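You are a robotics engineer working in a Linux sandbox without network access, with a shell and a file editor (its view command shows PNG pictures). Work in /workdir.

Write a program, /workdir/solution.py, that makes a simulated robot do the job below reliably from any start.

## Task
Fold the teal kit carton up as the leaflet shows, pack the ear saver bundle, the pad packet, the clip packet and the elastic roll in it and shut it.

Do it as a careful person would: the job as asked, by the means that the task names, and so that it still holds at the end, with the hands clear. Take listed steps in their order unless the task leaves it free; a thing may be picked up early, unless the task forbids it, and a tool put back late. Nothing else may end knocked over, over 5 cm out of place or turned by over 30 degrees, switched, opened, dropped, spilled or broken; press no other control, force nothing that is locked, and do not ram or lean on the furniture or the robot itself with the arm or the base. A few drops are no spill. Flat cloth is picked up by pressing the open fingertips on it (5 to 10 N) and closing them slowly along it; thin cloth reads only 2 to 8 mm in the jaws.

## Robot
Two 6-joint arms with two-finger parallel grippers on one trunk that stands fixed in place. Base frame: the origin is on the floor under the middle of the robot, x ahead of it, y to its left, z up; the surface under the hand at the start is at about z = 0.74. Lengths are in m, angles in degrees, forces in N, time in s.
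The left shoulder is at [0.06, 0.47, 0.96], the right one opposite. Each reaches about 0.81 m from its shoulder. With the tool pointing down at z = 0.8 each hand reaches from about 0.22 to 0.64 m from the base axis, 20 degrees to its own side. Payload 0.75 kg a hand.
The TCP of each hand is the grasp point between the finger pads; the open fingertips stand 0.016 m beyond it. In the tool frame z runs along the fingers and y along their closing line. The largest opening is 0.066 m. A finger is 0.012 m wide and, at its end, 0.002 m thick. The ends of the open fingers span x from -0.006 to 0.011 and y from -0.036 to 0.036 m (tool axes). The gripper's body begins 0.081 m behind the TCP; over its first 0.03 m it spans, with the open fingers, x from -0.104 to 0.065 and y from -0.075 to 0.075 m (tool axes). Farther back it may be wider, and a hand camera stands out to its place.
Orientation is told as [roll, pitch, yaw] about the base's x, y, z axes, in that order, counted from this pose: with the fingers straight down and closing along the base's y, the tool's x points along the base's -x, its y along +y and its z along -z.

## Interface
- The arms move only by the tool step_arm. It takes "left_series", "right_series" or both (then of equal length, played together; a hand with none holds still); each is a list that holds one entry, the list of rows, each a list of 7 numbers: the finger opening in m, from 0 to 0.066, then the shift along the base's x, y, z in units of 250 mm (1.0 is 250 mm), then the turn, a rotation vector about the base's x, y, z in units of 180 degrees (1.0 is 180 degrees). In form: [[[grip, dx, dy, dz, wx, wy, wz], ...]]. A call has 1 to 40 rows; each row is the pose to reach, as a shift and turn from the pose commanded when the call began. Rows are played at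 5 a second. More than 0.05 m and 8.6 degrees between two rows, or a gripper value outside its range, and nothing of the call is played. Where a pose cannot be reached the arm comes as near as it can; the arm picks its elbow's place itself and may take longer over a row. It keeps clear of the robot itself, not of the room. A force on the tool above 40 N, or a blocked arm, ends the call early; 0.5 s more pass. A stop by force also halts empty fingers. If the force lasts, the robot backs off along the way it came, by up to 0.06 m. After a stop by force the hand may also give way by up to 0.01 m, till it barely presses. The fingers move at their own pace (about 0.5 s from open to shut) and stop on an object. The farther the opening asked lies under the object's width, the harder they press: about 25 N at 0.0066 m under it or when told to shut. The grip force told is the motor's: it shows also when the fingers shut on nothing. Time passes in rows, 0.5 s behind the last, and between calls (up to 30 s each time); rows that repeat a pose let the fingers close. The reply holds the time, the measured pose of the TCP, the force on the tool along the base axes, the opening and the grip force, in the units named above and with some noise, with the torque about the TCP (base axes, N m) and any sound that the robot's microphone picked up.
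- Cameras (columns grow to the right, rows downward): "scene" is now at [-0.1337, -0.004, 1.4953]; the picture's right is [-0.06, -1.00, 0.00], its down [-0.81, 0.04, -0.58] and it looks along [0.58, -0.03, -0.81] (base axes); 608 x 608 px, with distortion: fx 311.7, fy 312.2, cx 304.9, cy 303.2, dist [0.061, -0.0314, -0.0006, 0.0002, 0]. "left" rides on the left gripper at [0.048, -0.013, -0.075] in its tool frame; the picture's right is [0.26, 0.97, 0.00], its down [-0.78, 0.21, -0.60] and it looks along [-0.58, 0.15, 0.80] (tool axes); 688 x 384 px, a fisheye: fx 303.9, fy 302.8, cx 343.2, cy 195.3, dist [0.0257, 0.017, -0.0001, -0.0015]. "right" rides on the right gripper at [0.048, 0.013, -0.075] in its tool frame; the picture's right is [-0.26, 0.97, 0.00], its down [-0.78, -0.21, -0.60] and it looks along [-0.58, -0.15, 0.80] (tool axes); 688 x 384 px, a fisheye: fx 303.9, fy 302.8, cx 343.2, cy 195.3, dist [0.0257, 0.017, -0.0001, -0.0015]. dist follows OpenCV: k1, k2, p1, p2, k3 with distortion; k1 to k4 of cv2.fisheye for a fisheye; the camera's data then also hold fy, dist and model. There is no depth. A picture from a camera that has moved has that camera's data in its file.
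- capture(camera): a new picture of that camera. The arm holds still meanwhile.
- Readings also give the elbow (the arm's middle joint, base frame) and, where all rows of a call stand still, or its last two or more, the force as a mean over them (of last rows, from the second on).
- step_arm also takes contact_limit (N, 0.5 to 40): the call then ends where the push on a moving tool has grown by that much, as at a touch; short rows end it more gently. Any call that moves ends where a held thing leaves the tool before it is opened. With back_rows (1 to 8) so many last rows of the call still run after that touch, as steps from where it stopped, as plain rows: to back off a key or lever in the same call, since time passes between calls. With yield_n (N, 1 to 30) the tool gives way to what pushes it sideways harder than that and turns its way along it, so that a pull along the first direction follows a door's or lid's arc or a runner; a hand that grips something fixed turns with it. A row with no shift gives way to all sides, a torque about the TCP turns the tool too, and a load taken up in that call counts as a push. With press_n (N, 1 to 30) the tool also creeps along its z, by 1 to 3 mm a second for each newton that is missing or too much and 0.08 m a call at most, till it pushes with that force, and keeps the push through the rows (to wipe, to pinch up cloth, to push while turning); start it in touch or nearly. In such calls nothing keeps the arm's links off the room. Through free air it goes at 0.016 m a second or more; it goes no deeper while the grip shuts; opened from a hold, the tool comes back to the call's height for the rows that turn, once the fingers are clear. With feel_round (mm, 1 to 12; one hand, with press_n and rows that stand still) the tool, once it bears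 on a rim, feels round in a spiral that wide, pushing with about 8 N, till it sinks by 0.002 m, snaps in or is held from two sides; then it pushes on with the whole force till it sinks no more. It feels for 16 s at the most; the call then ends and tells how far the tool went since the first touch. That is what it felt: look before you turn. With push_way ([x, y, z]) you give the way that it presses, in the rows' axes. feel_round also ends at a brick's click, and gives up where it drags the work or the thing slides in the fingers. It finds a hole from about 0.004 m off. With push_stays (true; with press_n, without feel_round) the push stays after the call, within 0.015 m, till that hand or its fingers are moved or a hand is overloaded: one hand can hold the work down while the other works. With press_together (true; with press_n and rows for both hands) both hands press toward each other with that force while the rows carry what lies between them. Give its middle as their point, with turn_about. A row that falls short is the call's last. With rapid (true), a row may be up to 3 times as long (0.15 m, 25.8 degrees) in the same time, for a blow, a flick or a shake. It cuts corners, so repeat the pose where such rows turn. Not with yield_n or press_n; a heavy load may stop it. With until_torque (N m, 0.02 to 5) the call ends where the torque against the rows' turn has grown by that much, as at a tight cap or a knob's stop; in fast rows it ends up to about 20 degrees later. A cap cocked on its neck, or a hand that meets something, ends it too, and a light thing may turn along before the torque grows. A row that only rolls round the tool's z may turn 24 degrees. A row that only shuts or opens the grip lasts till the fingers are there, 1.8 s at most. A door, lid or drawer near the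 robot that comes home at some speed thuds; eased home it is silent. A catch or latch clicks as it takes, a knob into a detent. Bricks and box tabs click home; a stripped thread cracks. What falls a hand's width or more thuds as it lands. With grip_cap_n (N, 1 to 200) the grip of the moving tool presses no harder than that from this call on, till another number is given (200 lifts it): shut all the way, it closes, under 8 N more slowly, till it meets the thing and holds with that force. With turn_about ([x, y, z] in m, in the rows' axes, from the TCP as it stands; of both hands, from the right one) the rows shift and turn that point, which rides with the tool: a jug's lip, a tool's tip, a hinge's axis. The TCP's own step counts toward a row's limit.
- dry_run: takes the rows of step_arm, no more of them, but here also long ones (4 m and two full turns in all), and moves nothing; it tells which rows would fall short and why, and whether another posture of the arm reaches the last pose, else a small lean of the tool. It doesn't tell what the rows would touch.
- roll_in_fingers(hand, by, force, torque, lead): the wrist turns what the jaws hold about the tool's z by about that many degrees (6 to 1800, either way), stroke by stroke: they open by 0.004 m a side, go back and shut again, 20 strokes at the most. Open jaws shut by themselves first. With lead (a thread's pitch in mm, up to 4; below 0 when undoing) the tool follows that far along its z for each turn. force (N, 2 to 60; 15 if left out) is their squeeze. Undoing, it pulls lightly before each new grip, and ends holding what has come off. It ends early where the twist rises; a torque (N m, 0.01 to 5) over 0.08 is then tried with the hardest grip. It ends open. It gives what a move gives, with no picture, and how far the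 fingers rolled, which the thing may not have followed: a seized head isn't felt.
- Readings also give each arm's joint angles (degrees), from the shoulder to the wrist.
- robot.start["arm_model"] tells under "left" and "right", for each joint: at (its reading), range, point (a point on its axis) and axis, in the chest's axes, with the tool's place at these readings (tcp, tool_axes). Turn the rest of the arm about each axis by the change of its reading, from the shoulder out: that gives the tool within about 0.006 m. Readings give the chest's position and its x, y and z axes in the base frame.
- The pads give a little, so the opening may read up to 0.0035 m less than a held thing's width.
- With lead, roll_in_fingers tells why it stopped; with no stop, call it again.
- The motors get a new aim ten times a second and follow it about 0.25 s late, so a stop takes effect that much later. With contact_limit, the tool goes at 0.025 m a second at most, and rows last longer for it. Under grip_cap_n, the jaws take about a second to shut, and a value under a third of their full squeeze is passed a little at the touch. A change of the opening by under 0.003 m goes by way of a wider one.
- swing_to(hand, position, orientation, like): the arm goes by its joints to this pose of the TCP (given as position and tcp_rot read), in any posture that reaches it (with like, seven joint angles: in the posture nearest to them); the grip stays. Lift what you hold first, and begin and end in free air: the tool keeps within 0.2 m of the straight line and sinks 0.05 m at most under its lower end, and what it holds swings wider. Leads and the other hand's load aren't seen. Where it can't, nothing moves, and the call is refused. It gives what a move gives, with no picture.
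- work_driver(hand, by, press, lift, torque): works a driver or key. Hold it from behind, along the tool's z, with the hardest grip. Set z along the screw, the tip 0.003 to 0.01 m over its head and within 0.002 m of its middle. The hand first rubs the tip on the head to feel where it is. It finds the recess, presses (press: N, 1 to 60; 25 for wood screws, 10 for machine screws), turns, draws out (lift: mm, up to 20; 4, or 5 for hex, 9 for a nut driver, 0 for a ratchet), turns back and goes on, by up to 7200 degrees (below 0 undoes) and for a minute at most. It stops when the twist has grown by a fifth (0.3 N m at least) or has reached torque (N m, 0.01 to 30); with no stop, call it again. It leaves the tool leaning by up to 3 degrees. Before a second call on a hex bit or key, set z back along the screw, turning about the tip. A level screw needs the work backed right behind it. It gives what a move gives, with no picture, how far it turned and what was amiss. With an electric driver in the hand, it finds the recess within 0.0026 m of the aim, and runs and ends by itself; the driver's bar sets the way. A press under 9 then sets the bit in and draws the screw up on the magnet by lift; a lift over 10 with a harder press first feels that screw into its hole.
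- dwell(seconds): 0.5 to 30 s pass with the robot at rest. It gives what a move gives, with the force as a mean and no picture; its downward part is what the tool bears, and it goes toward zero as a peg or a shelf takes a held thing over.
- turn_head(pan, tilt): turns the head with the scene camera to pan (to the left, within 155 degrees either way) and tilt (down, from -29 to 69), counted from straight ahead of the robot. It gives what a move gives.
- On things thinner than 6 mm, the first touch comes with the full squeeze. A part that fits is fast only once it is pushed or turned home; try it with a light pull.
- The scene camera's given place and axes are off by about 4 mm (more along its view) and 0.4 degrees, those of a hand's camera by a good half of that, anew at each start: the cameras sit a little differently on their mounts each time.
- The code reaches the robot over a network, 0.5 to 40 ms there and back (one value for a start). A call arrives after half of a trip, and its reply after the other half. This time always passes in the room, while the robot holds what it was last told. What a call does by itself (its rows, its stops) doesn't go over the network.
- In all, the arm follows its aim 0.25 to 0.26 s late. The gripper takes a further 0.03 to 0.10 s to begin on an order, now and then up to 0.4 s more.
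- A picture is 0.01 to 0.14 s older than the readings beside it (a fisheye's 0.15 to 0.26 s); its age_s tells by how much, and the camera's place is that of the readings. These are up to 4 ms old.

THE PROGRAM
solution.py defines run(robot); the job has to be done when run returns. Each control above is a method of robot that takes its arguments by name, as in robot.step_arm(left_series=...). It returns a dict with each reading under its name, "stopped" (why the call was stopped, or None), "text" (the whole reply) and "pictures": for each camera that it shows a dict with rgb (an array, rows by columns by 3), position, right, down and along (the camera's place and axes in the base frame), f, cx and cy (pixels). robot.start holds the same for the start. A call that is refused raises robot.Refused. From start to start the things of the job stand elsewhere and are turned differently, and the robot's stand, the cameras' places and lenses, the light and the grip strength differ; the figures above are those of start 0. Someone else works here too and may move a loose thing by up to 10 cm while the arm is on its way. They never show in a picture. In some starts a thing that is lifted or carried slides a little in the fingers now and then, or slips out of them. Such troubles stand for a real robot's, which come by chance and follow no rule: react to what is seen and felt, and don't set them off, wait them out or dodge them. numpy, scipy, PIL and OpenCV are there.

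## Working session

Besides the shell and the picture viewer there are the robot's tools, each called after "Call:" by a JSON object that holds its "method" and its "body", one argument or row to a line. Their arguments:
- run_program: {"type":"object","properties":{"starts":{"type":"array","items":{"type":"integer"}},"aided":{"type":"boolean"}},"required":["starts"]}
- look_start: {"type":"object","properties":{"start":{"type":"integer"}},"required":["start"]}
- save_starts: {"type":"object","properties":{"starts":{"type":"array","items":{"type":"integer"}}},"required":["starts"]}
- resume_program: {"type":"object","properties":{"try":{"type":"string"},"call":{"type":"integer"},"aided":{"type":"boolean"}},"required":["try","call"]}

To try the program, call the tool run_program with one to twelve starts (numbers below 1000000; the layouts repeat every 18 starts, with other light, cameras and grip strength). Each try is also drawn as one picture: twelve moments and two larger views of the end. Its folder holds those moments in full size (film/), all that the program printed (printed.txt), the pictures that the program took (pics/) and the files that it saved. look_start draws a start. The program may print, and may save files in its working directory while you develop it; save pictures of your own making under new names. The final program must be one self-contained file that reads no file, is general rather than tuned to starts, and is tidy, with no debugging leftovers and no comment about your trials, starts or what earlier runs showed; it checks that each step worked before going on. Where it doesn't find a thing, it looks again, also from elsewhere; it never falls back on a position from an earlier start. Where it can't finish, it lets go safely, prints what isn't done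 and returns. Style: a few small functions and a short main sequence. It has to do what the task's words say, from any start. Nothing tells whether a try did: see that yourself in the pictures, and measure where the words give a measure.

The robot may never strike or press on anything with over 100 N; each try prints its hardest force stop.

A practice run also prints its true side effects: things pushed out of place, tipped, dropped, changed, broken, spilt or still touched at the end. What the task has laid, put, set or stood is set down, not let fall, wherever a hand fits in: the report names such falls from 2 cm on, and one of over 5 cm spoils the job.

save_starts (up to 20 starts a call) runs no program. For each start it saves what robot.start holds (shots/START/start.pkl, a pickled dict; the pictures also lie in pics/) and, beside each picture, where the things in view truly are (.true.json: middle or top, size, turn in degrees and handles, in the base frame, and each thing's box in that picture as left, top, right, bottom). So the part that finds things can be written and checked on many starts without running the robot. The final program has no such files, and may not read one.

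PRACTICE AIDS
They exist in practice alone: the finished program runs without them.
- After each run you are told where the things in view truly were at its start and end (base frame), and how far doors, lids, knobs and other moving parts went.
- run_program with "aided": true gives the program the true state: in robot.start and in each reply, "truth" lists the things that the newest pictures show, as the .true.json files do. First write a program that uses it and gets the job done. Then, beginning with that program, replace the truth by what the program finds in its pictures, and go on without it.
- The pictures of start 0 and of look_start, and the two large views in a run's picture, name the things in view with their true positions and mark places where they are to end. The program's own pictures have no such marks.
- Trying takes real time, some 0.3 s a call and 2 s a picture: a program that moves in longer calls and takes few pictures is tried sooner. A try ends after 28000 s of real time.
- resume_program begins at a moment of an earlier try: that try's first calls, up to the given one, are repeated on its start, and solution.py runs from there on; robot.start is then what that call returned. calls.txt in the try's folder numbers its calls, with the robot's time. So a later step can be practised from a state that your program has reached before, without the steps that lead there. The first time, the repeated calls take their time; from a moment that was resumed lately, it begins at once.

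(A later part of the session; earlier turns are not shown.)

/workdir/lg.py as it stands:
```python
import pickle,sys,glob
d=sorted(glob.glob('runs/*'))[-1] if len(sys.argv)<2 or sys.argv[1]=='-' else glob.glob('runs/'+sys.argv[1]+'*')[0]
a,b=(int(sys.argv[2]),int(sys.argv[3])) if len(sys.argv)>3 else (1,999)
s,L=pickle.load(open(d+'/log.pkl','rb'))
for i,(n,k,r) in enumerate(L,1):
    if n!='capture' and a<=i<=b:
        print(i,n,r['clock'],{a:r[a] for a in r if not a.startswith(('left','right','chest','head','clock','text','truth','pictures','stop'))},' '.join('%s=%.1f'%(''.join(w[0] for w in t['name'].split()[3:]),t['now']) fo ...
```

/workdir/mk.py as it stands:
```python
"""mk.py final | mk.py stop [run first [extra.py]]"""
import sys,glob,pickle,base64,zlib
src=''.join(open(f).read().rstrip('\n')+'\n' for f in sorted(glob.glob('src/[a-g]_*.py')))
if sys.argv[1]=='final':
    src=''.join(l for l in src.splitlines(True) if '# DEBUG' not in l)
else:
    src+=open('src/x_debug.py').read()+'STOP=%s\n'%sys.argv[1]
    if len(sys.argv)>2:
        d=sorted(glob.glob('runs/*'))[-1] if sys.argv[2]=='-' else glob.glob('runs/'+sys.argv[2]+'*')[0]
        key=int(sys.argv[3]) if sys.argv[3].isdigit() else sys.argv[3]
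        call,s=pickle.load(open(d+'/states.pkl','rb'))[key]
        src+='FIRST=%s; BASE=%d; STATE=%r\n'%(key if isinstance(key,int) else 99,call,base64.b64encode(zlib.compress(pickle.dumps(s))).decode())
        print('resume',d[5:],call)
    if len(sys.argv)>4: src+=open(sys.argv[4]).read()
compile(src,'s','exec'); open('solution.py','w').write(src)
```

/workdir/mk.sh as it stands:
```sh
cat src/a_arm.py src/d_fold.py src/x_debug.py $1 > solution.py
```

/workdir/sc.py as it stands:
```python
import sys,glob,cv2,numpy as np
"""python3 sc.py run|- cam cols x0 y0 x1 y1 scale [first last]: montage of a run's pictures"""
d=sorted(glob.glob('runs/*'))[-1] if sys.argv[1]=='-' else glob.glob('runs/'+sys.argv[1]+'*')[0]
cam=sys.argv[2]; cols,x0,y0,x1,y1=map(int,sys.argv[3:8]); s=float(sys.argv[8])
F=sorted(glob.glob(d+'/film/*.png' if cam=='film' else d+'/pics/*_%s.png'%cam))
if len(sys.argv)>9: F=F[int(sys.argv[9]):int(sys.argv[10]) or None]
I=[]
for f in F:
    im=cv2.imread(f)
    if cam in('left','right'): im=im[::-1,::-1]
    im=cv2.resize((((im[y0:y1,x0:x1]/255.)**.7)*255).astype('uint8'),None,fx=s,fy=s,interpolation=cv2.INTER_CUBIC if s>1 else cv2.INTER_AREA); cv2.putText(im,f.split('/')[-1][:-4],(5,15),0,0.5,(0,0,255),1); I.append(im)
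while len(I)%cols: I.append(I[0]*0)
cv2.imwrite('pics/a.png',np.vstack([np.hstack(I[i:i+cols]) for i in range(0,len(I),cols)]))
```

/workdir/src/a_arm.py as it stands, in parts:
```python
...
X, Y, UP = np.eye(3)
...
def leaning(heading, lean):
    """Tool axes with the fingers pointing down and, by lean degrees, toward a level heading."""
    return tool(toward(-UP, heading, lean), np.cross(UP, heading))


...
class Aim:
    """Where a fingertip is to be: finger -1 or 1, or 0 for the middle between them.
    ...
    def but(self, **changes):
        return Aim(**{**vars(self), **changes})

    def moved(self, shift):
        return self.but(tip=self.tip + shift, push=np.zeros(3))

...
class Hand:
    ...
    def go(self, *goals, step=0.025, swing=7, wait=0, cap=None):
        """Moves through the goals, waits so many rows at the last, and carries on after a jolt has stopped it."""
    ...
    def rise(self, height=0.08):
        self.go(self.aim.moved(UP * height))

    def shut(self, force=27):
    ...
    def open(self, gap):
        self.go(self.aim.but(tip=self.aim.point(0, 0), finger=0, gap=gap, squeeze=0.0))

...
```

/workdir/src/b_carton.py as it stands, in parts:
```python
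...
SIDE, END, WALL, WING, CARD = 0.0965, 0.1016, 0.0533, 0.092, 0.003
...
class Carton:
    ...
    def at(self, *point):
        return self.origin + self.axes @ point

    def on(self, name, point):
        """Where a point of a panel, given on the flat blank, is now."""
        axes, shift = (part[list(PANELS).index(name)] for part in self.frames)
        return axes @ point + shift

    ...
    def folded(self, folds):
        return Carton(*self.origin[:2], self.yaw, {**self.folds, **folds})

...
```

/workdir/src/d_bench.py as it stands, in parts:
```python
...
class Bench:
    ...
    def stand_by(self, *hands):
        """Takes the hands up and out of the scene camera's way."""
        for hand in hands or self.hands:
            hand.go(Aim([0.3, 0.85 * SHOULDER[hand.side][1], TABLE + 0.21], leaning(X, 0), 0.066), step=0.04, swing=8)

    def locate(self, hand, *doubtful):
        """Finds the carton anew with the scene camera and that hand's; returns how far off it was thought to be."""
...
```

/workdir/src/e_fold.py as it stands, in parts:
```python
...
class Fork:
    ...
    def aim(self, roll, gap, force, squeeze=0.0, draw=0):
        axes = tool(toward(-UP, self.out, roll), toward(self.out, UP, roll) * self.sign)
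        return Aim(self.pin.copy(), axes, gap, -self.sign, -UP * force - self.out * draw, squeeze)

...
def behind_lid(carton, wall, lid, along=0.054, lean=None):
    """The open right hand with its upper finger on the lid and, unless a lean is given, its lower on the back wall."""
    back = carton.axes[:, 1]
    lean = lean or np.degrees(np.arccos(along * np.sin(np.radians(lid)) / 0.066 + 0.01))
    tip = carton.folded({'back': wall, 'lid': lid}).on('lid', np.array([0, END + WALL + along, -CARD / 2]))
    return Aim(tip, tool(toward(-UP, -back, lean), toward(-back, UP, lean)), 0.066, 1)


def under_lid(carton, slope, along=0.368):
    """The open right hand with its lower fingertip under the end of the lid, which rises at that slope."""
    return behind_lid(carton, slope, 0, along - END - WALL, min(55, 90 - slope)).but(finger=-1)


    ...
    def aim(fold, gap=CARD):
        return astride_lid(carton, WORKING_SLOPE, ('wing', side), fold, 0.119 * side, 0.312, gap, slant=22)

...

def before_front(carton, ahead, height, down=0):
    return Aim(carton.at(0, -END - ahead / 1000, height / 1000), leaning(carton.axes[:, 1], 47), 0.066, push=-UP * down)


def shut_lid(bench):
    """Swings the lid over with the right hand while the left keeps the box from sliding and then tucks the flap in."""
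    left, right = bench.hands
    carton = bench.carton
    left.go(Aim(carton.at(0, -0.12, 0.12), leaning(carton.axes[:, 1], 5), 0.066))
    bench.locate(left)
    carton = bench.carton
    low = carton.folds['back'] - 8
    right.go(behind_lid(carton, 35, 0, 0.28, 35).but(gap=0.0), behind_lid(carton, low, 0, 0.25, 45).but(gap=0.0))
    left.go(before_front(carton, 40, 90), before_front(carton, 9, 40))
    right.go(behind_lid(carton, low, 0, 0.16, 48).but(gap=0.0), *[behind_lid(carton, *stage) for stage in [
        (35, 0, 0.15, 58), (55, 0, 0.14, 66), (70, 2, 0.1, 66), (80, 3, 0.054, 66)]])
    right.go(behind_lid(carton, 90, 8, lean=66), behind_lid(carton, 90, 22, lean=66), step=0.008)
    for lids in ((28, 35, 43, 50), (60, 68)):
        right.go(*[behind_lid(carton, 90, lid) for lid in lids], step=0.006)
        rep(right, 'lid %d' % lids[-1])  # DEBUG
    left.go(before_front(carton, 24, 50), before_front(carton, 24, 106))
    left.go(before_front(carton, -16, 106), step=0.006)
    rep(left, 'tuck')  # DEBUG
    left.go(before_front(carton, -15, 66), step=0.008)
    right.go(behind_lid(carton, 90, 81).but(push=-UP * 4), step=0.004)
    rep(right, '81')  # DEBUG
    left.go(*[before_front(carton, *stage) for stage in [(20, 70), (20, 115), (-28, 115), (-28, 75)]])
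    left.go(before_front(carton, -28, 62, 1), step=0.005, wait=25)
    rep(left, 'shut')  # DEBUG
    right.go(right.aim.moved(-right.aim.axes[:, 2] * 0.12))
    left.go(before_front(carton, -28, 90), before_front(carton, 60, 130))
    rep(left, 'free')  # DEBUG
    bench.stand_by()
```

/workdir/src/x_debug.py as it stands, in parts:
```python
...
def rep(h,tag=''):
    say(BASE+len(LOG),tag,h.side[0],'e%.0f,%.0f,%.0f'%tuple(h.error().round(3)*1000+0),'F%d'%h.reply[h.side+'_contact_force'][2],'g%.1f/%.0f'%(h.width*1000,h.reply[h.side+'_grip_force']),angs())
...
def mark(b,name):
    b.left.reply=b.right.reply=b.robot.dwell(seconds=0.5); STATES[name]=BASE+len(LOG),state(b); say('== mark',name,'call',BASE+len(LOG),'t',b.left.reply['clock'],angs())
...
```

```bash
cd /workdir; cat $(ls -d runs/*|tail -1)/out.txt
```

```text
266 tipped l e0,1,-3 F-4 g8.3/33 fw=90 iw=101 wt=80 rfe=90 rs=91 lfe=90 rbe=90 ls=91 lbe=92 C383,-16,771/181/11
268 down l e-1,2,-1 F-1 g8.3/33 l=2 C382,-16,746/181/2
272 see 380,-18/180.0 err -2,-2/-1.0 bw=6(0) rfe=82(90) lfe=83(90)
274 seated l e-1,1,-1 F21 g0.0/26 iw=89 wt=90 C382,-16,744/181/2
277 hold l e0,3,0 F21 g0.0/25 l=4 C380,-12,741/181/0
278 caught r e0,-1,0 F-3 g66.0/0 l=32 
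280 upright r e1,-2,2 F-4 g7.8/0 l=37 
== mark 8 call 282 t 547.9 l=23 
284 wing held r e0,-4,0 F1 g2.1/33 
285 twisted r e-1,-1,0 F0 g2.1/33 lf=-8 l=26 llw=136 
287 free r e1,-2,0 F2 g29.9/0 bw=11 lf=-1 llw=79 
288 caught r e1,-1,1 F1 g65.8/1 llw=74 
291 flatten r e1,-1,0 F1 g65.8/0 l=23 
292 flatten r e0,-1,0 F-2 g65.8/0 
293 flatten r e0,-1,-1 F-4 g55.9/0 lf=0 
294 flatten r e1,-1,-2 F-3 g46.0/0 
295 flatten r e3,-1,-3 F0 g39.0/0 llw=105 
296 flatten r e2,-2,-1 F0 g29.9/0 llw=117 C377,-12,741/180/0
STOP 4 stopped in row 4 (right hand): the held thing left the tool; the commanded pose 
301 flatten r e2,-3,-1 F-2 g15.9/3 llw=142 
302 flatten r e2,-3,-1 F0 g6.5/8 llw=168 
304 rest r e0,-1,0 F-1 g65.8/0 llw=97 
306 wing held r e1,-2,0 F2 g2.1/33 
307 twisted r e-5,-8,-1 F4 g2.6/33 lf=-16 l=2 rlw=134 C381,-9,741/183/0
309 free r e1,0,-1 F-3 g29.9/0 lf=-6 l=16 rlw=81 
310 caught r e0,-2,0 F-3 g66.0/1 l=24 
313 flatten r e0,-1,-1 F-2 g66.0/0 l=22 rlw=73 
314 flatten r e0,0,0 F2 g66.0/1 lf=-4 
315 flatten r e0,0,0 F0 g55.9/0 
316 flatten r e0,0,0 F-1 g46.0/0 
317 flatten r e-2,0,-1 F-4 g39.0/0 l=24 rlw=100 
318 flatten r e-3,1,-1 F0 g29.9/1 l=22 rlw=121 
STOP 4 stopped in row 4 (right hand): the held thing left the tool; the commanded pose 
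324 flatten r e-2,1,0 F0 g15.6/4 l=21 rlw=145 
325 flatten r e-2,-1,0 F0 g4.4/33 l=19 rlw=172 
327 rest r e0,-1,0 F2 g66.0/0 l=22 rlw=100 
329 flap held r e0,0,0 F0 g1.8/33 l=17 
330 flap over r e-2,10,-1 F0 g2.1/33 lf=132 l=4 
333 flap rest r e1,0,-1 F-1 g39.8/0 lf=70 l=9 
335 see 376,-14/181.3 err -4,-4/-0.7 rlw=95(100) llw=98(97) bw=16(13) l=6(9) lf=70(70) rfe=82(90) lfe=83(90)
== mark 9 call 337 t 665.2 bw=13 C375,-4,741/182/0
```

```bash
cd /workdir; python3 mk.py 11 094 9
```

```text
resume 094_start108 337
```

Call:
{"method": "resume_program", "body": {
  "try": "094_start108",
  "call": 337,
  "aided": true
}}

```text
start 108: the program ran to its end; ended at 810 s after 87 calls; force stops 0; side effects: none; picture: runs/095_start108/film.png
truly, at the start (base frame, m): teal kit carton middle [0.444, -0.228, 0.741], turned 170.0 degrees; ear saver bundle middle [0.297, 0.033, 0.75], turned 141.0 degrees; teal kit carton inside top [0.444, -0.23, 0.743], turned 170.0 degrees; pad packet middle [0.518, 0.07, 0.751], turned 31.0 degrees; clip packet middle [0.508, 0.167, 0.751], turned -26.0 degrees; elastic roll middle [0.254, 0.193, 0.75], turned -111.0 degrees; wide pad middle [0.245, 0.28, 0.749], turned -85.0 degrees; shield visor middle [0.499, 0.39, 0.82], turned -93.0 degrees; chin guard middle [0.391, 0.39, 0.747], turned -88.0 degrees; wide pad middle [0.245, 0.35, 0.749], turned -88.0 degrees; teal kit carton inner wall middle [0.478, -0.044, 0.741], turned to 0.0 degrees (shut 90.0, open 0.0); teal kit carton right side middle [0.323, -0.206, 0.741], turned to 0.0 degrees (shut 90.0, open 0.0); teal kit carton right front ear middle [0.346, -0.081, 0.741], turned to -0.0 degrees (shut 90.0, open 0.0); teal kit carton wall top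 middle [0.472, -0.073, 0.741], turned to -0.0 degrees (shut 90.0, open 0.0); temple pad middle [0.3, 0.415, 0.749], turned -86.0 degrees; teal kit carton front wall middle [0.467, -0.102, 0.741], turned to -0.0 degrees (shut 90.0, open 0.0)
truly, at the end (base frame, m): teal kit carton middle [0.38, -0.012, 0.741], turned -178.0 degrees; ear saver bundle middle [0.37, 0.033, 0.753], turned 179.0 degrees; teal kit carton inside top [0.38, -0.014, 0.743], turned -178.0 degrees; pad packet middle [0.421, -0.029, 0.754], turned -89.0 degrees; clip packet middle [0.339, -0.064, 0.754], turned -92.0 degrees; elastic roll middle [0.341, -0.005, 0.753], turned -92.0 degrees; temple pad middle [0.3, 0.415, 0.749], turned -86.0 degrees; wide pad middle [0.245, 0.42, 0.749], turned -94.0 degrees; wide pad middle [0.245, 0.35, 0.749], turned -88.0 degrees; temple pad middle [0.3, 0.48, 0.749], turned -93.0 degrees; chin guard middle [0.391, 0.39, 0.747], turned -88.0 degrees; wide pad middle [0.245, 0.49, 0.749], turned -87.0 degrees; wide pad middle [0.245, 0.28, 0.749], turned -85.0 degrees; shield visor middle [0.499, 0.39, 0.82], turned -93.0 degrees; teal kit carton lid middle [0.384, -0.14, 0.878], turned to 45.1 degrees (shut 90.0, open 0.0); teal kit carton right lid wing middle [0.295, -0.122, 0.88], turned to 100.2 degrees (shut 90.0, open 0.0)
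truly, parts that move: teal kit carton inner wall turns from 90 (shut) to 0 (open) degrees: 0 at the start, 0 to 100.6 on the way, 89.3 at the end; teal kit carton right side turns from 90 (shut) to 0 (open) degrees: 0 at the start, 0 to 91.4 on the way, 91.2 at the end; teal kit carton right front ear turns from 90 (shut) to 0 (open) degrees: -0 at the start, -0 to 89.6 on the way, 89.6 at the end; teal kit carton wall top turns from 90 (shut) to 0 (open) degrees: -0 at the start, -0 to 90.2 on the way, 90 at the end; teal kit carton front wall turns from 90 (shut) to 0 (open) degrees: -0 at the start, -0 to 89.8 on the way, 89.5 at the end; teal kit carton right back ear turns from 90 (shut) to 0 (open) degrees: 90 at the start, 89.8 to 91.9 on the way, 89.8 at the end; teal kit carton left side turns from 90 (shut) to 0 (open) degrees: 91.2 at the start, 90.9 to 91.2 on the way, 90.9 at the end; teal kit carton back wall turns from 90 (shut) to 0 (open) degrees: -0 at the start, -0 to 90.5 on the way, 54.4 at the end
```

```bash
cd /workdir; cat $(ls -d runs/*|tail -1)/out.txt
```

```text
move ear saver bundle left yaw -90 roll 0 lean 12 to 0.375 0.037 0
   ear  310,170/-90 s0.41 err 0,-15/-1 z10
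345 at part l e0,0,0 F0 g43.9/0 wt=90 ls=91 iw=89 lf=70 fw=90 rs=91 lbe=92 rbe=90 bw=13 l=9 rlw=100 C375,-4,741/182/0
347 carried l e0,0,1 F-1 g23.1/14 
   ear  372,40/-4 s0.35 err 8,1/-4 z13
353 see 373,-5/181.7 err -2,-1/-0.3 rfe=82(90)
move pad packet left yaw -90 roll 0 lean 12 to 0.413 -0.025 -90
   pad  442,182/-92 s0.52 err -1,-7/-2 z11
358 at part l e1,0,1 F-1 g66.0/0 rfe=90 
360 carried l e0,0,4 F-2 g46.3/16 
   pad  413,-25/-90 s0.51 err -4,-5/-1 z14
366 see 373,-6/181.5 err -3,-2/-0.5 rfe=82(90)
move clip packet left yaw -24 roll 0 lean 12 to 0.333 -0.060 -90
   clip 510,162/-26 s0.54 err 1,-4/0 z11
371 at part l e0,1,-1 F-2 g59.8/0 llw=97 
372 carried l e-1,0,0 F-1 g0.0/25 
   clip 515,250/-24 s0.46 err 0,-5/2 z11
377 see 372,-5/181.5 err -4,-1/-0.5 rfe=82(90)
move clip packet left yaw -24 roll -11 lean 12 to 0.333 -0.060 -90
   clip 518,252/-28 s0.55 err 2,-3/-2 z11
382 at part l e1,-1,2 F-1 g59.8/0 
384 carried l e0,0,1 F0 g40.8/14 
   clip 332,-58/-90 s0.55 err -4,-1/1 z14
390 see 372,-5/181.6 err -4,-1/-0.4 rfe=82(90)
move elastic roll left yaw 250 roll 0 lean 12 to 0.333 -0.000 -90
   elas 252,192/250 s0.75 err -2,-1/0 z10
395 at part l e1,0,1 F0 g65.8/0 
397 carried l e0,0,1 F-2 g49.1/16 
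   elas 332,-3/-90 s0.71 err -4,-6/0 z13
403 see 372,-5/181.6 err -4,-1/-0.4 rfe=82(90)
== mark 10 call 404 t 762.5 
407 see 372,-6/181.7 err -4,-2/-0.3
412 lid 50 r e1,1,3 F0 g65.8/0 bw=90 l=42 C376,3,741/182/0
413 lid 68 r e1,1,2 F0 g65.5/1 l=62 
415 tuck l e1,4,-4 F-2 g65.8/0 lf=96 l=59 
417 81 r e5,2,15 F15 g66.0/1 lf=74 rbe=92 l=62 C379,5,741/182/0
419 shut l e0,2,-2 F-1 g66.0/0 lf=119 bw=86 l=77 C380,3,741/182/0
421 free l e1,-1,0 F-1 g66.0/0 lf=70 lbe=90 rbe=90 bw=54 l=48 C380,-12,741/182/0
== mark 11 call 424 t 809.7 l=45 
```

View /workdir/runs/095_start108/film.png

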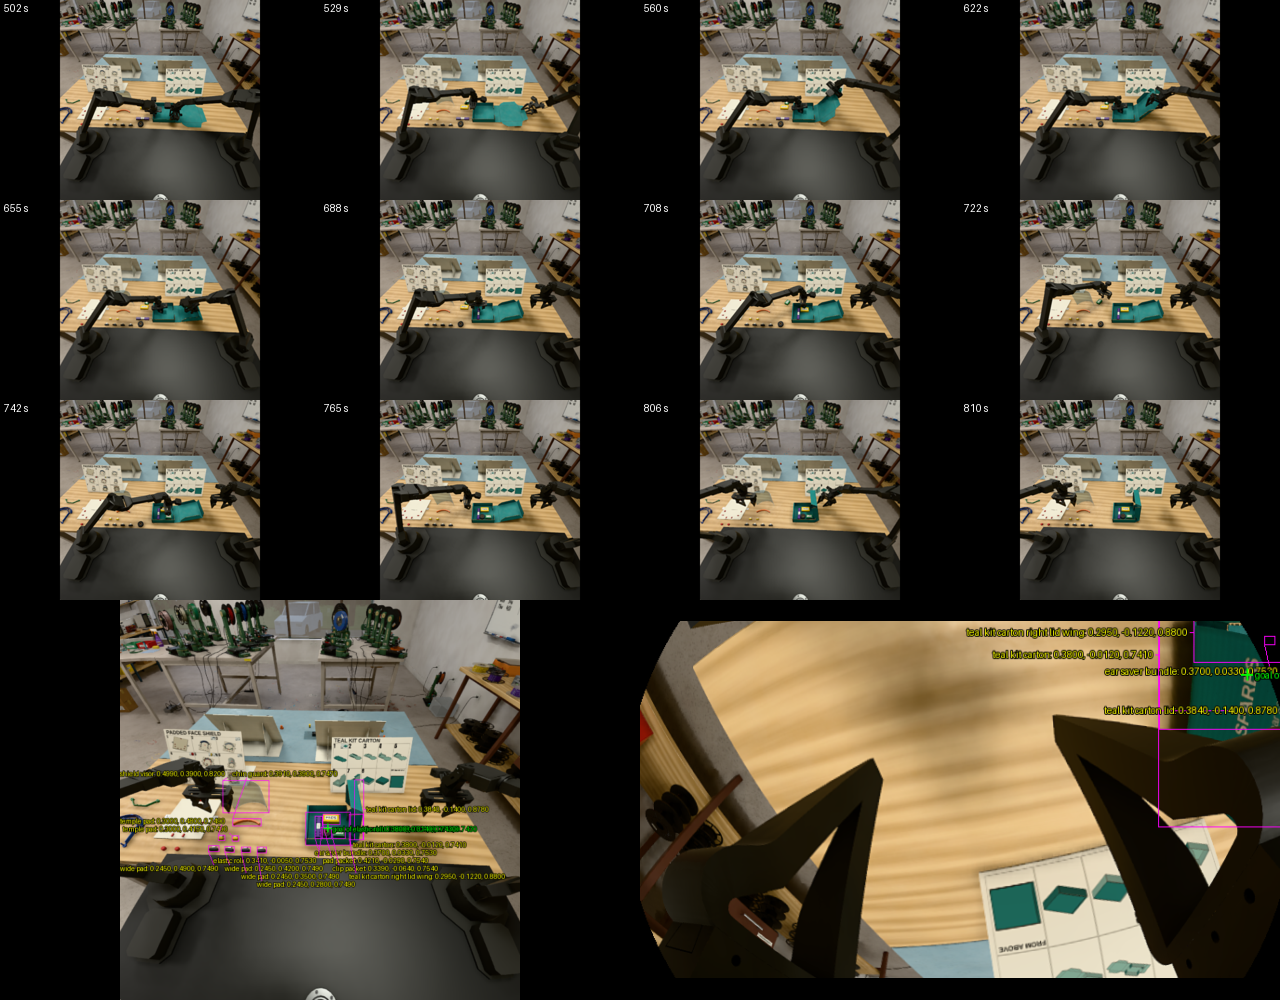

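```bash
cd /workdir; python3 lg.py 095 70 90 | cut -c1-250; for r in $(grep -l "shut" runs/*/out.txt | head -20); do echo $r; done; cat runs/05[0-3]*/out.txt | grep -E "lid|tuck|shut|81" | cut -c1-160 | tail -30
```

```text
71 step_arm 768.4 {} fw=89.5 iw=89.2 llw=97.2 ls=90.9 l=8.9 lf=69.9 rlw=100.3 rs=91.2 wt=90.0
72 step_arm 771.4 {} fw=89.5 iw=89.2 llw=97.2 ls=90.9 l=8.9 lf=69.9 rlw=100.3 rs=91.2 wt=90.0
73 step_arm 775.7 {} bw=58.3 fw=89.5 iw=89.2 lbe=92.3 llw=97.2 l=35.4 rbe=89.8 rlw=100.2 rs=91.2 wt=90.0
74 step_arm 777.6 {} bw=78.4 fw=89.5 iw=89.2 lbe=92.3 llw=97.2 l=34.5 rbe=89.8 rlw=100.2 rs=91.2 wt=90.0
75 step_arm 780.0 {} bw=90.5 fw=89.5 iw=89.2 lbe=92.3 llw=97.2 ls=90.9 l=41.5 rbe=90.1 rlw=100.2 wt=90.0
76 step_arm 781.7 {} bw=90.5 fw=89.5 iw=89.2 lbe=92.3 llw=97.2 l=62.2 lf=69.1 rbe=90.1 rlw=100.2 wt=90.0
77 step_arm 783.4 {} bw=90.5 fw=89.5 iw=89.2 lbe=92.3 llw=97.2 l=62.1 lf=69.1 rbe=90.1 rlw=100.2 wt=90.0
78 step_arm 785.8 {} bw=90.5 fw=89.5 iw=89.2 lbe=92.3 llw=97.2 l=59.2 lf=96.3 rbe=90.2 rlw=100.2 wt=90.0
79 step_arm 787.9 {} bw=88.3 fw=89.5 iw=89.2 lbe=92.3 llw=97.2 l=63.9 lf=70.4 rbe=90.2 rlw=100.2 wt=90.0
80 step_arm 789.6 {} bw=90.5 fw=89.5 iw=89.2 lbe=92.3 llw=97.2 l=61.8 lf=73.8 rbe=91.9 rlw=100.2 wt=90.0
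81 step_arm 792.2 {} bw=87.3 fw=89.5 iw=89.2 lbe=92.3 llw=97.1 l=72.7 lf=120.7 rbe=91.0 rlw=100.2 wt=90.0
82 step_arm 798.7 {} bw=86.2 fw=89.5 iw=89.3 lbe=91.4 llw=97.1 l=76.9 lf=119.4 rbe=90.9 rlw=100.2 wt=90.0
83 step_arm 800.6 {} bw=54.4 fw=89.5 iw=89.3 llw=97.1 ls=90.9 l=47.9 lf=70.5 rlw=100.2 rs=91.2 wt=90.0
84 step_arm 802.8 {} bw=54.4 fw=89.5 iw=89.3 lbe=89.5 llw=97.1 l=47.9 lf=70.5 rbe=89.8 rlw=100.2 wt=90.0
85 step_arm 806.3 {} bw=54.4 lbe=89.5 llw=97.1 ls=90.9 l=47.9 lf=70.5 rbe=89.8 rlw=100.2 rs=91.2
86 step_arm 808.6 {} l=45.1 rlw=100.2
87 dwell 809.7 {} l=45.1 rlw=100.2
runs/050_start7/out.txt
runs/051_start7/out.txt
runs/052_start7/out.txt
runs/053_start7/out.txt
runs/095_start108/out.txt
18 tuck l e-0,2,-2 F-1,3,-2 g66.0/0 lf=104 C374,-55,741/179/0
25 shut r e1,0,0 F3,2,3 g49.7/0 l=91 lf=92 
39 lid lifted r e-1,-1,1 F-2,-4,-2 g2.2/14 rlw=90 l=6 bw=85 
40 lid rest r e-1,-1,-0 F-5,-3,-5 g30.2/0 l=-1 bw=28 
48 lid 35 r e2,-2,-0 F0,-1,-1 g65.8/0 l=30 C369,-47,742/178/0
49 lid 50 r e4,-4,3 F-2,-8,3 g65.8/0 l=39 C371,-44,741/179/0
54 lid 68 r e17,-7,17 F-12,-25,24 g66.0/0 lbe=112 rbe=112 llw=81 C382,-39,741/180/0
59 tuck l e-1,1,-2 F-3,1,-3 g66.0/0 rbe=112 lbe=112 C377,-31,741/181/0
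63 dragged l e-0,1,-1 F0,-1,-2 g66.0/0 C377,-30,741/181/0
64 81 r e2,1,2 F4,2,-0 g66.0/0 bw=65 l=21 rbe=94 lbe=94 C375,32,742/180/0
66 shut l e-2,2,-4 F0,-1,0 g66.0/0 
29 lid lifted r e-1,-2,1 F-4,-10,-3 g2.2/15 l=7 bw=85 
30 lid rest r e-1,-2,-3 F3,2,1 g30.5/0 rlw=93 l=-2 
38 lid 35 r e1,-3,-2 F2,-3,-2 g65.5/0 l=28 rbe=99 C368,-47,741/179/0
39 lid 50 r e1,-2,-2 F-4,-5,1 g65.8/1 l=46 
40 lid 68 r e0,-2,-3 F0,0,-2 g65.5/0 l=68 
45 tuck l e0,4,-6 F-1,4,-2 g66.0/0 lf=106 
50 81 r e2,-1,4 F1,-6,6 g65.5/0 lf=94 rbe=100 C371,-52,741/179/0
52 shut l e3,-3,10 F1,-1,9 g65.8/0 lf=5 rbe=94 l=89 
7 tuck l e1,3,-2 F-5,4,-1 g65.8/0 lf=97 
9 81 r e1,-2,-1 F5,0,3 g65.5/0 lf=109 bw=89 l=83 C368,-48,741/179/0
16 shut l e0,-0,-1 F5,-4,-1 g65.8/0 lf=86 lbe=95 l=94 C368,-48,741/178/0
```

```bash
cd /workdir; python3 - <<'EOF'
s=open('src/a_arm.py').read()
s=s.replace("        self.go(self.aim.moved(UP * height))\n","        self.go(self.aim.moved(UP * 0.002), self.aim.moved(UP * height))\n")
open('src/a_arm.py','w').write(s)
s=open('src/e_fold.py').read()
a=s.index("def before_front")
s=s[:a]+'''def before_front(carton, ahead, height, down=0):
    return Aim(carton.at(0, -END - ahead / 1000, height / 1000), leaning(carton.axes[:, 1], 47), 0.066, push=-UP * down)


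def swing_lid_over(bench):
    """Pushes the back wall up and the lid over from behind, while the left hand keeps the box from sliding."""
    (left, right), carton = bench.hands, bench.carton
    right.go(under_lid(carton, 45, 0.45), under_lid(carton, 10, 0.44), under_lid(carton, 10, 0.34))
    left.go(before_front(carton, 30, 80), before_front(carton, 7, 36))
    right.go(under_lid(carton, 30, 0.33), under_lid(carton, 30, 0.33).but(gap=0.0), *[behind_lid(carton, *stage) for stage in [
        (45, 0, 0.15, 60), (60, 0, 0.13, 66), (72, 2, 0.09, 66), (82, 3, 0.054, 66)]])
    rep(right, 'lid up')  # DEBUG
    right.go(behind_lid(carton, 91, 8, lean=66), behind_lid(carton, 92, 22, lean=66),
             *[behind_lid(carton, 92, lid) for lid in (28, 35, 43, 50)], step=0.006)
    rep(right, 'lid 50')  # DEBUG
    right.go(*[behind_lid(carton, 91, lid) for lid in (60, 70)], step=0.006)
    rep(right, 'lid 70')  # DEBUG
    bench.carton = carton.folded({'back': 90, 'lid': 67})


def tuck_flap(bench):
    """Pushes the flap in with the left fingertips and draws it down behind the front wall."""
    (left, right), carton = bench.hands, bench.carton
    lid, flap = carton.folds['lid'], carton.folds['flap']
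    for lid, flap, off in [(lid, flap, 30), (lid, flap, 2), (lid, 90, 3), (lid, 112, 5), (75, 112, 5), (79, 110, 5)]:
        tip = carton.folded({'lid': lid, 'flap': flap}).on('flap', np.array([0, 0.372, -off / 1000]))
        left.go(left.aim.but(tip=tip), step=0.008)
        rep(left, 'tuck')  # DEBUG
    right.go(behind_lid(carton, 90, 83).but(push=-UP * 5), step=0.004)
    rep(right, '83')  # DEBUG
    bench.carton = carton.folded({'lid': 82, 'flap': 94})


def shut_lid(bench):
    left, right = bench.hands
    left.go(Aim(bench.carton.at(0, -0.12, 0.12), leaning(bench.carton.axes[:, 1], 5), 0.066))
    bench.locate(left)
    swing_lid_over(bench)
    left.go(before_front(bench.carton, 35, 55), before_front(bench.carton, 50, 130))
    bench.locate(left, 'lid', 'flap')
    mark(bench, 'half')  # DEBUG
    tuck_flap(bench)
    left.go(before_front(bench.carton, 25, 75), before_front(bench.carton, 40, 120))
    bench.locate(left, 'lid', 'flap')
    carton = bench.carton
    left.go(before_front(carton, -32, 115), before_front(carton, -32, 80))
    left.go(before_front(carton, -32, 62, 2), step=0.005, wait=25)
    rep(left, 'shut')  # DEBUG
    right.go(right.aim.moved(-right.aim.axes[:, 2] * 0.12))
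    left.go(before_front(carton, -32, 90), before_front(carton, 40, 130))
    rep(left, 'free')  # DEBUG
    bench.stand_by(right)
    bench.carton = carton.folded({'back': 90, 'lid': 90, 'flap': 90})
    bench.locate(left, 'lid', 'back', 'flap')
    bench.stand_by(left)
'''
open('src/e_fold.py','w').write(s)
EOF
python3 mk.py 11 095 10
```

```text
resume 095_start108 404
```

Call:
{"method": "resume_program", "body": {
  "try": "095_start108",
  "call": 404,
  "aided": true
}}

```text
start 108: the program ran to its end; ended at 837 s after 40 calls; force stops 0; side effects: none; picture: runs/096_start108/film.png
truly, at the start (base frame, m): teal kit carton middle [0.444, -0.228, 0.741], turned 170.0 degrees; ear saver bundle middle [0.297, 0.033, 0.75], turned 141.0 degrees; teal kit carton inside top [0.444, -0.23, 0.743], turned 170.0 degrees; pad packet middle [0.518, 0.07, 0.751], turned 31.0 degrees; clip packet middle [0.508, 0.167, 0.751], turned -26.0 degrees; elastic roll middle [0.254, 0.193, 0.75], turned -111.0 degrees; wide pad middle [0.245, 0.28, 0.749], turned -85.0 degrees; shield visor middle [0.499, 0.39, 0.82], turned -93.0 degrees; chin guard middle [0.391, 0.39, 0.747], turned -88.0 degrees; wide pad middle [0.245, 0.35, 0.749], turned -88.0 degrees; teal kit carton inner wall middle [0.478, -0.044, 0.741], turned to 0.0 degrees (shut 90.0, open 0.0); teal kit carton right side middle [0.323, -0.206, 0.741], turned to 0.0 degrees (shut 90.0, open 0.0); teal kit carton right front ear middle [0.346, -0.081, 0.741], turned to -0.0 degrees (shut 90.0, open 0.0); teal kit carton wall top middle [0.472, -0.073, 0.741], turned to -0.0 degrees (shut 90.0, open 0.0); temple pad middle [0.3, 0.415, 0.749], turned -86.0 degrees; teal kit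 carton front wall middle [0.467, -0.102, 0.741], turned to -0.0 degrees (shut 90.0, open 0.0)
truly, at the end (base frame, m): teal kit carton middle [0.36, 0.227, 0.741], turned -173.0 degrees; ear saver bundle middle [0.348, 0.261, 0.753], turned -178.0 degrees; teal kit carton inside top [0.36, 0.226, 0.743], turned -173.0 degrees; pad packet middle [0.403, 0.209, 0.754], turned -84.0 degrees; clip packet middle [0.325, 0.167, 0.754], turned -86.0 degrees; elastic roll middle [0.321, 0.223, 0.753], turned -86.0 degrees; teal kit carton wall top middle [0.347, 0.325, 0.794], turned to 93.6 degrees (shut 90.0, open 0.0); teal kit carton front wall middle [0.347, 0.328, 0.768], turned to 89.5 degrees (shut 90.0, open 0.0); temple pad middle [0.3, 0.415, 0.749], turned -86.0 degrees; teal kit carton inner wall middle [0.348, 0.321, 0.768], turned to 85.7 degrees (shut 90.0, open 0.0); wide pad middle [0.245, 0.42, 0.749], turned -94.0 degrees; wide pad middle [0.245, 0.35, 0.749], turned -88.0 degrees; temple pad middle [0.3, 0.48, 0.749], turned -93.0 degrees; chin guard middle [0.389, 0.4, 0.747], turned -94.0 degrees; wide pad middle [0.245, 0.49, 0.749], turned -87.0 degrees; wide pad middle [0.245, 0.28, 0.749], turned -85.0 degrees
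truly, parts that move: teal kit carton inner wall turns from 90 (shut) to 0 (open) degrees: 0 at the start, 0 to 89.2 on the way, 85.7 at the end; teal kit carton right side turns from 90 (shut) to 0 (open) degrees: 0 at the start, 0 to 91.2 on the way, 90.7 at the end; teal kit carton right front ear turns from 90 (shut) to 0 (open) degrees: -0 at the start, -0 to 89.6 on the way, 89.6 at the end; teal kit carton wall top turns from 90 (shut) to 0 (open) degrees: -0 at the start, -0 to 93.8 on the way, 93.6 at the end; teal kit carton front wall turns from 90 (shut) to 0 (open) degrees: -0 at the start, -0 to 89.5 on the way, 89.5 at the end; teal kit carton left side turns from 90 (shut) to 0 (open) degrees: 91 at the start, 90.9 to 91 on the way, 90.9 at the end; teal kit carton lid flap turns from 90 (shut) to 0 (open) degrees: 69.9 at the start, 69.9 to 92.2 on the way, 70.6 at the end; teal kit carton left back ear turns from 90 (shut) to 0 (open) degrees: 92.3 at the start, 80.7 to 92.3 on the way, 80.7 at the end
```

```bash
cd /workdir; cat $(ls -d runs/*|tail -1)/out.txt; python3 sc.py - scene 4 200 200 440 400 1.6; cp pics/a.png pics/b.png; python3 sc.py - left 2 0 0 688 384 1
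```

```text
409 see 372,-5/181.7 err -4,-1/-0.3
412 lid up r e0,0,1 F0 g65.8/0 rs=91 wt=94 rfe=90 iw=85 fw=90 rbe=90 ls=91 lf=92 lbe=87 bw=9 rlw=100 l=10 llw=97 C367,205,741/182/0
413 lid 50 r e-1,0,-3 F-2 g65.8/0 lf=71 lbe=81 C367,213,741/183/0
414 lid 70 r e0,0,-1 F-2 g65.8/0 
417 see 354,-0/212.3 err -12,-213/29.3 wt=85(94) iw=95(86) bw=90(8) l=66(10) lf=8(71) lbe=91(81)
== mark half call 418 t 787.4 
419 tuck l e0,1,-2 F-3 g66.0/0 
420 tuck l e0,-1,1 F0 g66.0/0 
421 tuck l e1,0,1 F-2 g66.0/0 
422 tuck l e0,1,1 F0 g66.0/0 
423 tuck l e1,0,1 F-1 g66.0/0 
424 tuck l e1,0,1 F0 g66.0/0 
425 83 r e-2,-3,-6 F0 g65.8/0 lf=77 bw=7 C361,226,741/187/0
STOP 9 row 6 (row 6: joint 4, 6 at its end (1 is at the shoulder); short by 0.012 m and
432 see 381,6/209.7 err 21,-221/22.7 wt=85(94) iw=95(86) bw=92(8) l=86(8) lf=11(74) lbe=91(81)
434 shut l e-1,1,-2 F0 g66.0/0 lf=74 l=8 
436 free l e1,-1,-1 F-3 g66.0/0 lf=71 
439 see 406,-11/193.3 err 46,-238/6.3 rs=82(91) wt=85(94) iw=95(86) bw=96(8) l=91(8) lf=90(71) lbe=91(81)
STOP 12 row 4 (row 4: joint 6 at its end (1 is at the shoulder); short by 0.015 m and 5.
== mark 11 call 444 t 837.2 
```

```bash
cd /workdir; python3 - <<'EOF'
s=open('src/e_fold.py').read()
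s=s.replace('''    right.go(under_lid(carton, 45, 0.45), under_lid(carton, 10, 0.44), under_lid(carton, 10, 0.34))
''','''    right.go(*[under_lid(carton, *stage).but(gap=0.0) for stage in [(45, 0.45), (10, 0.42), (10, 0.315)]])
''').replace('''right.go(under_lid(carton, 30, 0.33), under_lid(carton, 30, 0.33).but(gap=0.0), *''','''right.go(under_lid(carton, 30, 0.315).but(gap=0.0), *''')
open('src/e_fold.py','w').write(s)
EOF
python3 mk.py 11 095 10
```

```text
resume 095_start108 404
```

Call:
{"method": "resume_program", "body": {
  "try": "095_start108",
  "call": 404,
  "aided": true
}}

```text
start 108: the program ran to its end; ended at 819 s after 33 calls; force stops 0; side effects: none; picture: runs/097_start108/film.png
truly, at the start (base frame, m): teal kit carton middle [0.444, -0.228, 0.741], turned 170.0 degrees; ear saver bundle middle [0.297, 0.033, 0.75], turned 141.0 degrees; teal kit carton inside top [0.444, -0.23, 0.743], turned 170.0 degrees; pad packet middle [0.518, 0.07, 0.751], turned 31.0 degrees; clip packet middle [0.508, 0.167, 0.751], turned -26.0 degrees; elastic roll middle [0.254, 0.193, 0.75], turned -111.0 degrees; wide pad middle [0.245, 0.28, 0.749], turned -85.0 degrees; shield visor middle [0.499, 0.39, 0.82], turned -93.0 degrees; chin guard middle [0.391, 0.39, 0.747], turned -88.0 degrees; wide pad middle [0.245, 0.35, 0.749], turned -88.0 degrees; teal kit carton inner wall middle [0.478, -0.044, 0.741], turned to 0.0 degrees (shut 90.0, open 0.0); teal kit carton right side middle [0.323, -0.206, 0.741], turned to 0.0 degrees (shut 90.0, open 0.0); teal kit carton right front ear middle [0.346, -0.081, 0.741], turned to -0.0 degrees (shut 90.0, open 0.0); teal kit carton wall top middle [0.472, -0.073, 0.741],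 turned to -0.0 degrees (shut 90.0, open 0.0); temple pad middle [0.3, 0.415, 0.749], turned -86.0 degrees; teal kit carton front wall middle [0.467, -0.102, 0.741], turned to -0.0 degrees (shut 90.0, open 0.0)
truly, at the end (base frame, m): teal kit carton middle [0.378, 0.003, 0.741], turned -178.0 degrees; teal kit carton inside top [0.378, 0.002, 0.743], turned -178.0 degrees; temple pad middle [0.3, 0.415, 0.749], turned -86.0 degrees; wide pad middle [0.245, 0.42, 0.749], turned -94.0 degrees; wide pad middle [0.245, 0.35, 0.749], turned -88.0 degrees; temple pad middle [0.3, 0.48, 0.749], turned -93.0 degrees; chin guard middle [0.391, 0.39, 0.747], turned -88.0 degrees; wide pad middle [0.245, 0.49, 0.749], turned -87.0 degrees; wide pad middle [0.245, 0.28, 0.749], turned -85.0 degrees; shield visor middle [0.499, 0.39, 0.82], turned -93.0 degrees; teal kit carton wall top middle [0.374, 0.102, 0.795], turned to 89.5 degrees (shut 90.0, open 0.0); teal kit carton front wall middle [0.374, 0.105, 0.768], turned to 89.5 degrees (shut 90.0, open 0.0); teal kit carton back wall middle [0.382, -0.099, 0.768], turned to 87.8 degrees (shut 90.0, open 0.0); teal kit carton inner wall middle [0.374, 0.098, 0.768], turned to 89.8 degrees (shut 90.0, open 0.0); teal kit carton lid flap middle [0.374, 0.094, 0.769], turned to 86.7 degrees (shut 90.0, open 0.0); teal kit carton lid middle [0.378, -0.003, 0.793], turned to 93.1 degrees (shut 90.0, open 0.0)
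truly, parts that move: teal kit carton inner wall turns from 90 (shut) to 0 (open) degrees: 0 at the start, 0 to 89.8 on the way, 89.8 at the end; teal kit carton right side turns from 90 (shut) to 0 (open) degrees: 0 at the start, 0 to 91.2 on the way, 91.2 at the end; teal kit carton right front ear turns from 90 (shut) to 0 (open) degrees: -0 at the start, -0 to -0 on the way, -0 at the end; teal kit carton wall top turns from 90 (shut) to 0 (open) degrees: -0 at the start, -0 to 90 on the way, 89.5 at the end; teal kit carton front wall turns from 90 (shut) to 0 (open) degrees: -0 at the start, -0 to 89.5 on the way, 89.5 at the end; teal kit carton right back ear turns from 90 (shut) to 0 (open) degrees: 89.9 at the start, 89.9 to 90.1 on the way, 90.1 at the end; teal kit carton left side turns from 90 (shut) to 0 (open) degrees: 90.9 at the start, 90.9 to 90.9 on the way, 90.9 at the end; teal kit carton lid flap turns from 90 (shut) to 0 (open) degrees: 69.9 at the start, 69 to 93.3 on the way, 86.7 at the end
```

```bash
cd /workdir; cat $(ls -d runs/*|tail -1)/out.txt; python3 sc.py - scene 4 200 200 440 400 1.4; cp pics/a.png pics/b.png; python3 sc.py - left 2 0 0 688 384 0.977; python3 -c "
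import cv2,numpy as np
a,b=cv2.imread('pics/a.png'),cv2.imread('pics/b.png'); w=min(a.shape[1],b.shape[1]); cv2.imwrite('pics/a.png',np.vstack([b[:,:w],a[:,:w]]))"
```

```text
409 see 372,-5/181.6 err -4,-1/-0.4
412 lid up r e1,-1,2 F1 g65.5/0 rs=91 wt=90 iw=89 fw=90 rbe=90 ls=91 lf=70 lbe=92 bw=61 rlw=100 l=37 llw=97 C376,2,741/182/0
413 lid 50 r e1,0,2 F0 g65.8/1 bw=90 l=47 
414 lid 70 r e1,0,2 F0 g65.8/1 l=67 
417 see 373,3/181.7 err -4,0/-0.3 wt=84(90) l=65(67) lf=72(69)
== mark half call 418 t 786.6 
419 tuck l e0,0,0 F-1 g66.0/0 
420 tuck l e1,0,0 F-1 g66.0/0 
421 tuck l e0,1,0 F0 g66.0/0 lf=74 
422 tuck l e0,2,0 F0 g66.0/0 lf=91 bw=89 l=69 
423 tuck l e1,0,1 F-1 g66.0/0 lf=87 bw=87 l=79 
424 tuck l e1,1,1 F0 g66.0/0 lf=89 
425 83 r e1,-3,-2 F2 g65.5/0 lf=93 bw=90 l=85 C378,3,741/182/0
428 see 375,4/181.8 err -3,1/-0.2 wt=83(90) l=86(85) lf=94(93)
430 shut l e0,2,-1 F-1 g66.0/0 lf=88 l=92 
432 free l e1,-1,-1 F-1 g66.0/0 lf=87 bw=88 
435 see 374,4/181.8 err -4,1/-0.2 bw=87(88) l=93(93) lf=90(87)
== mark 11 call 437 t 819.4 
```

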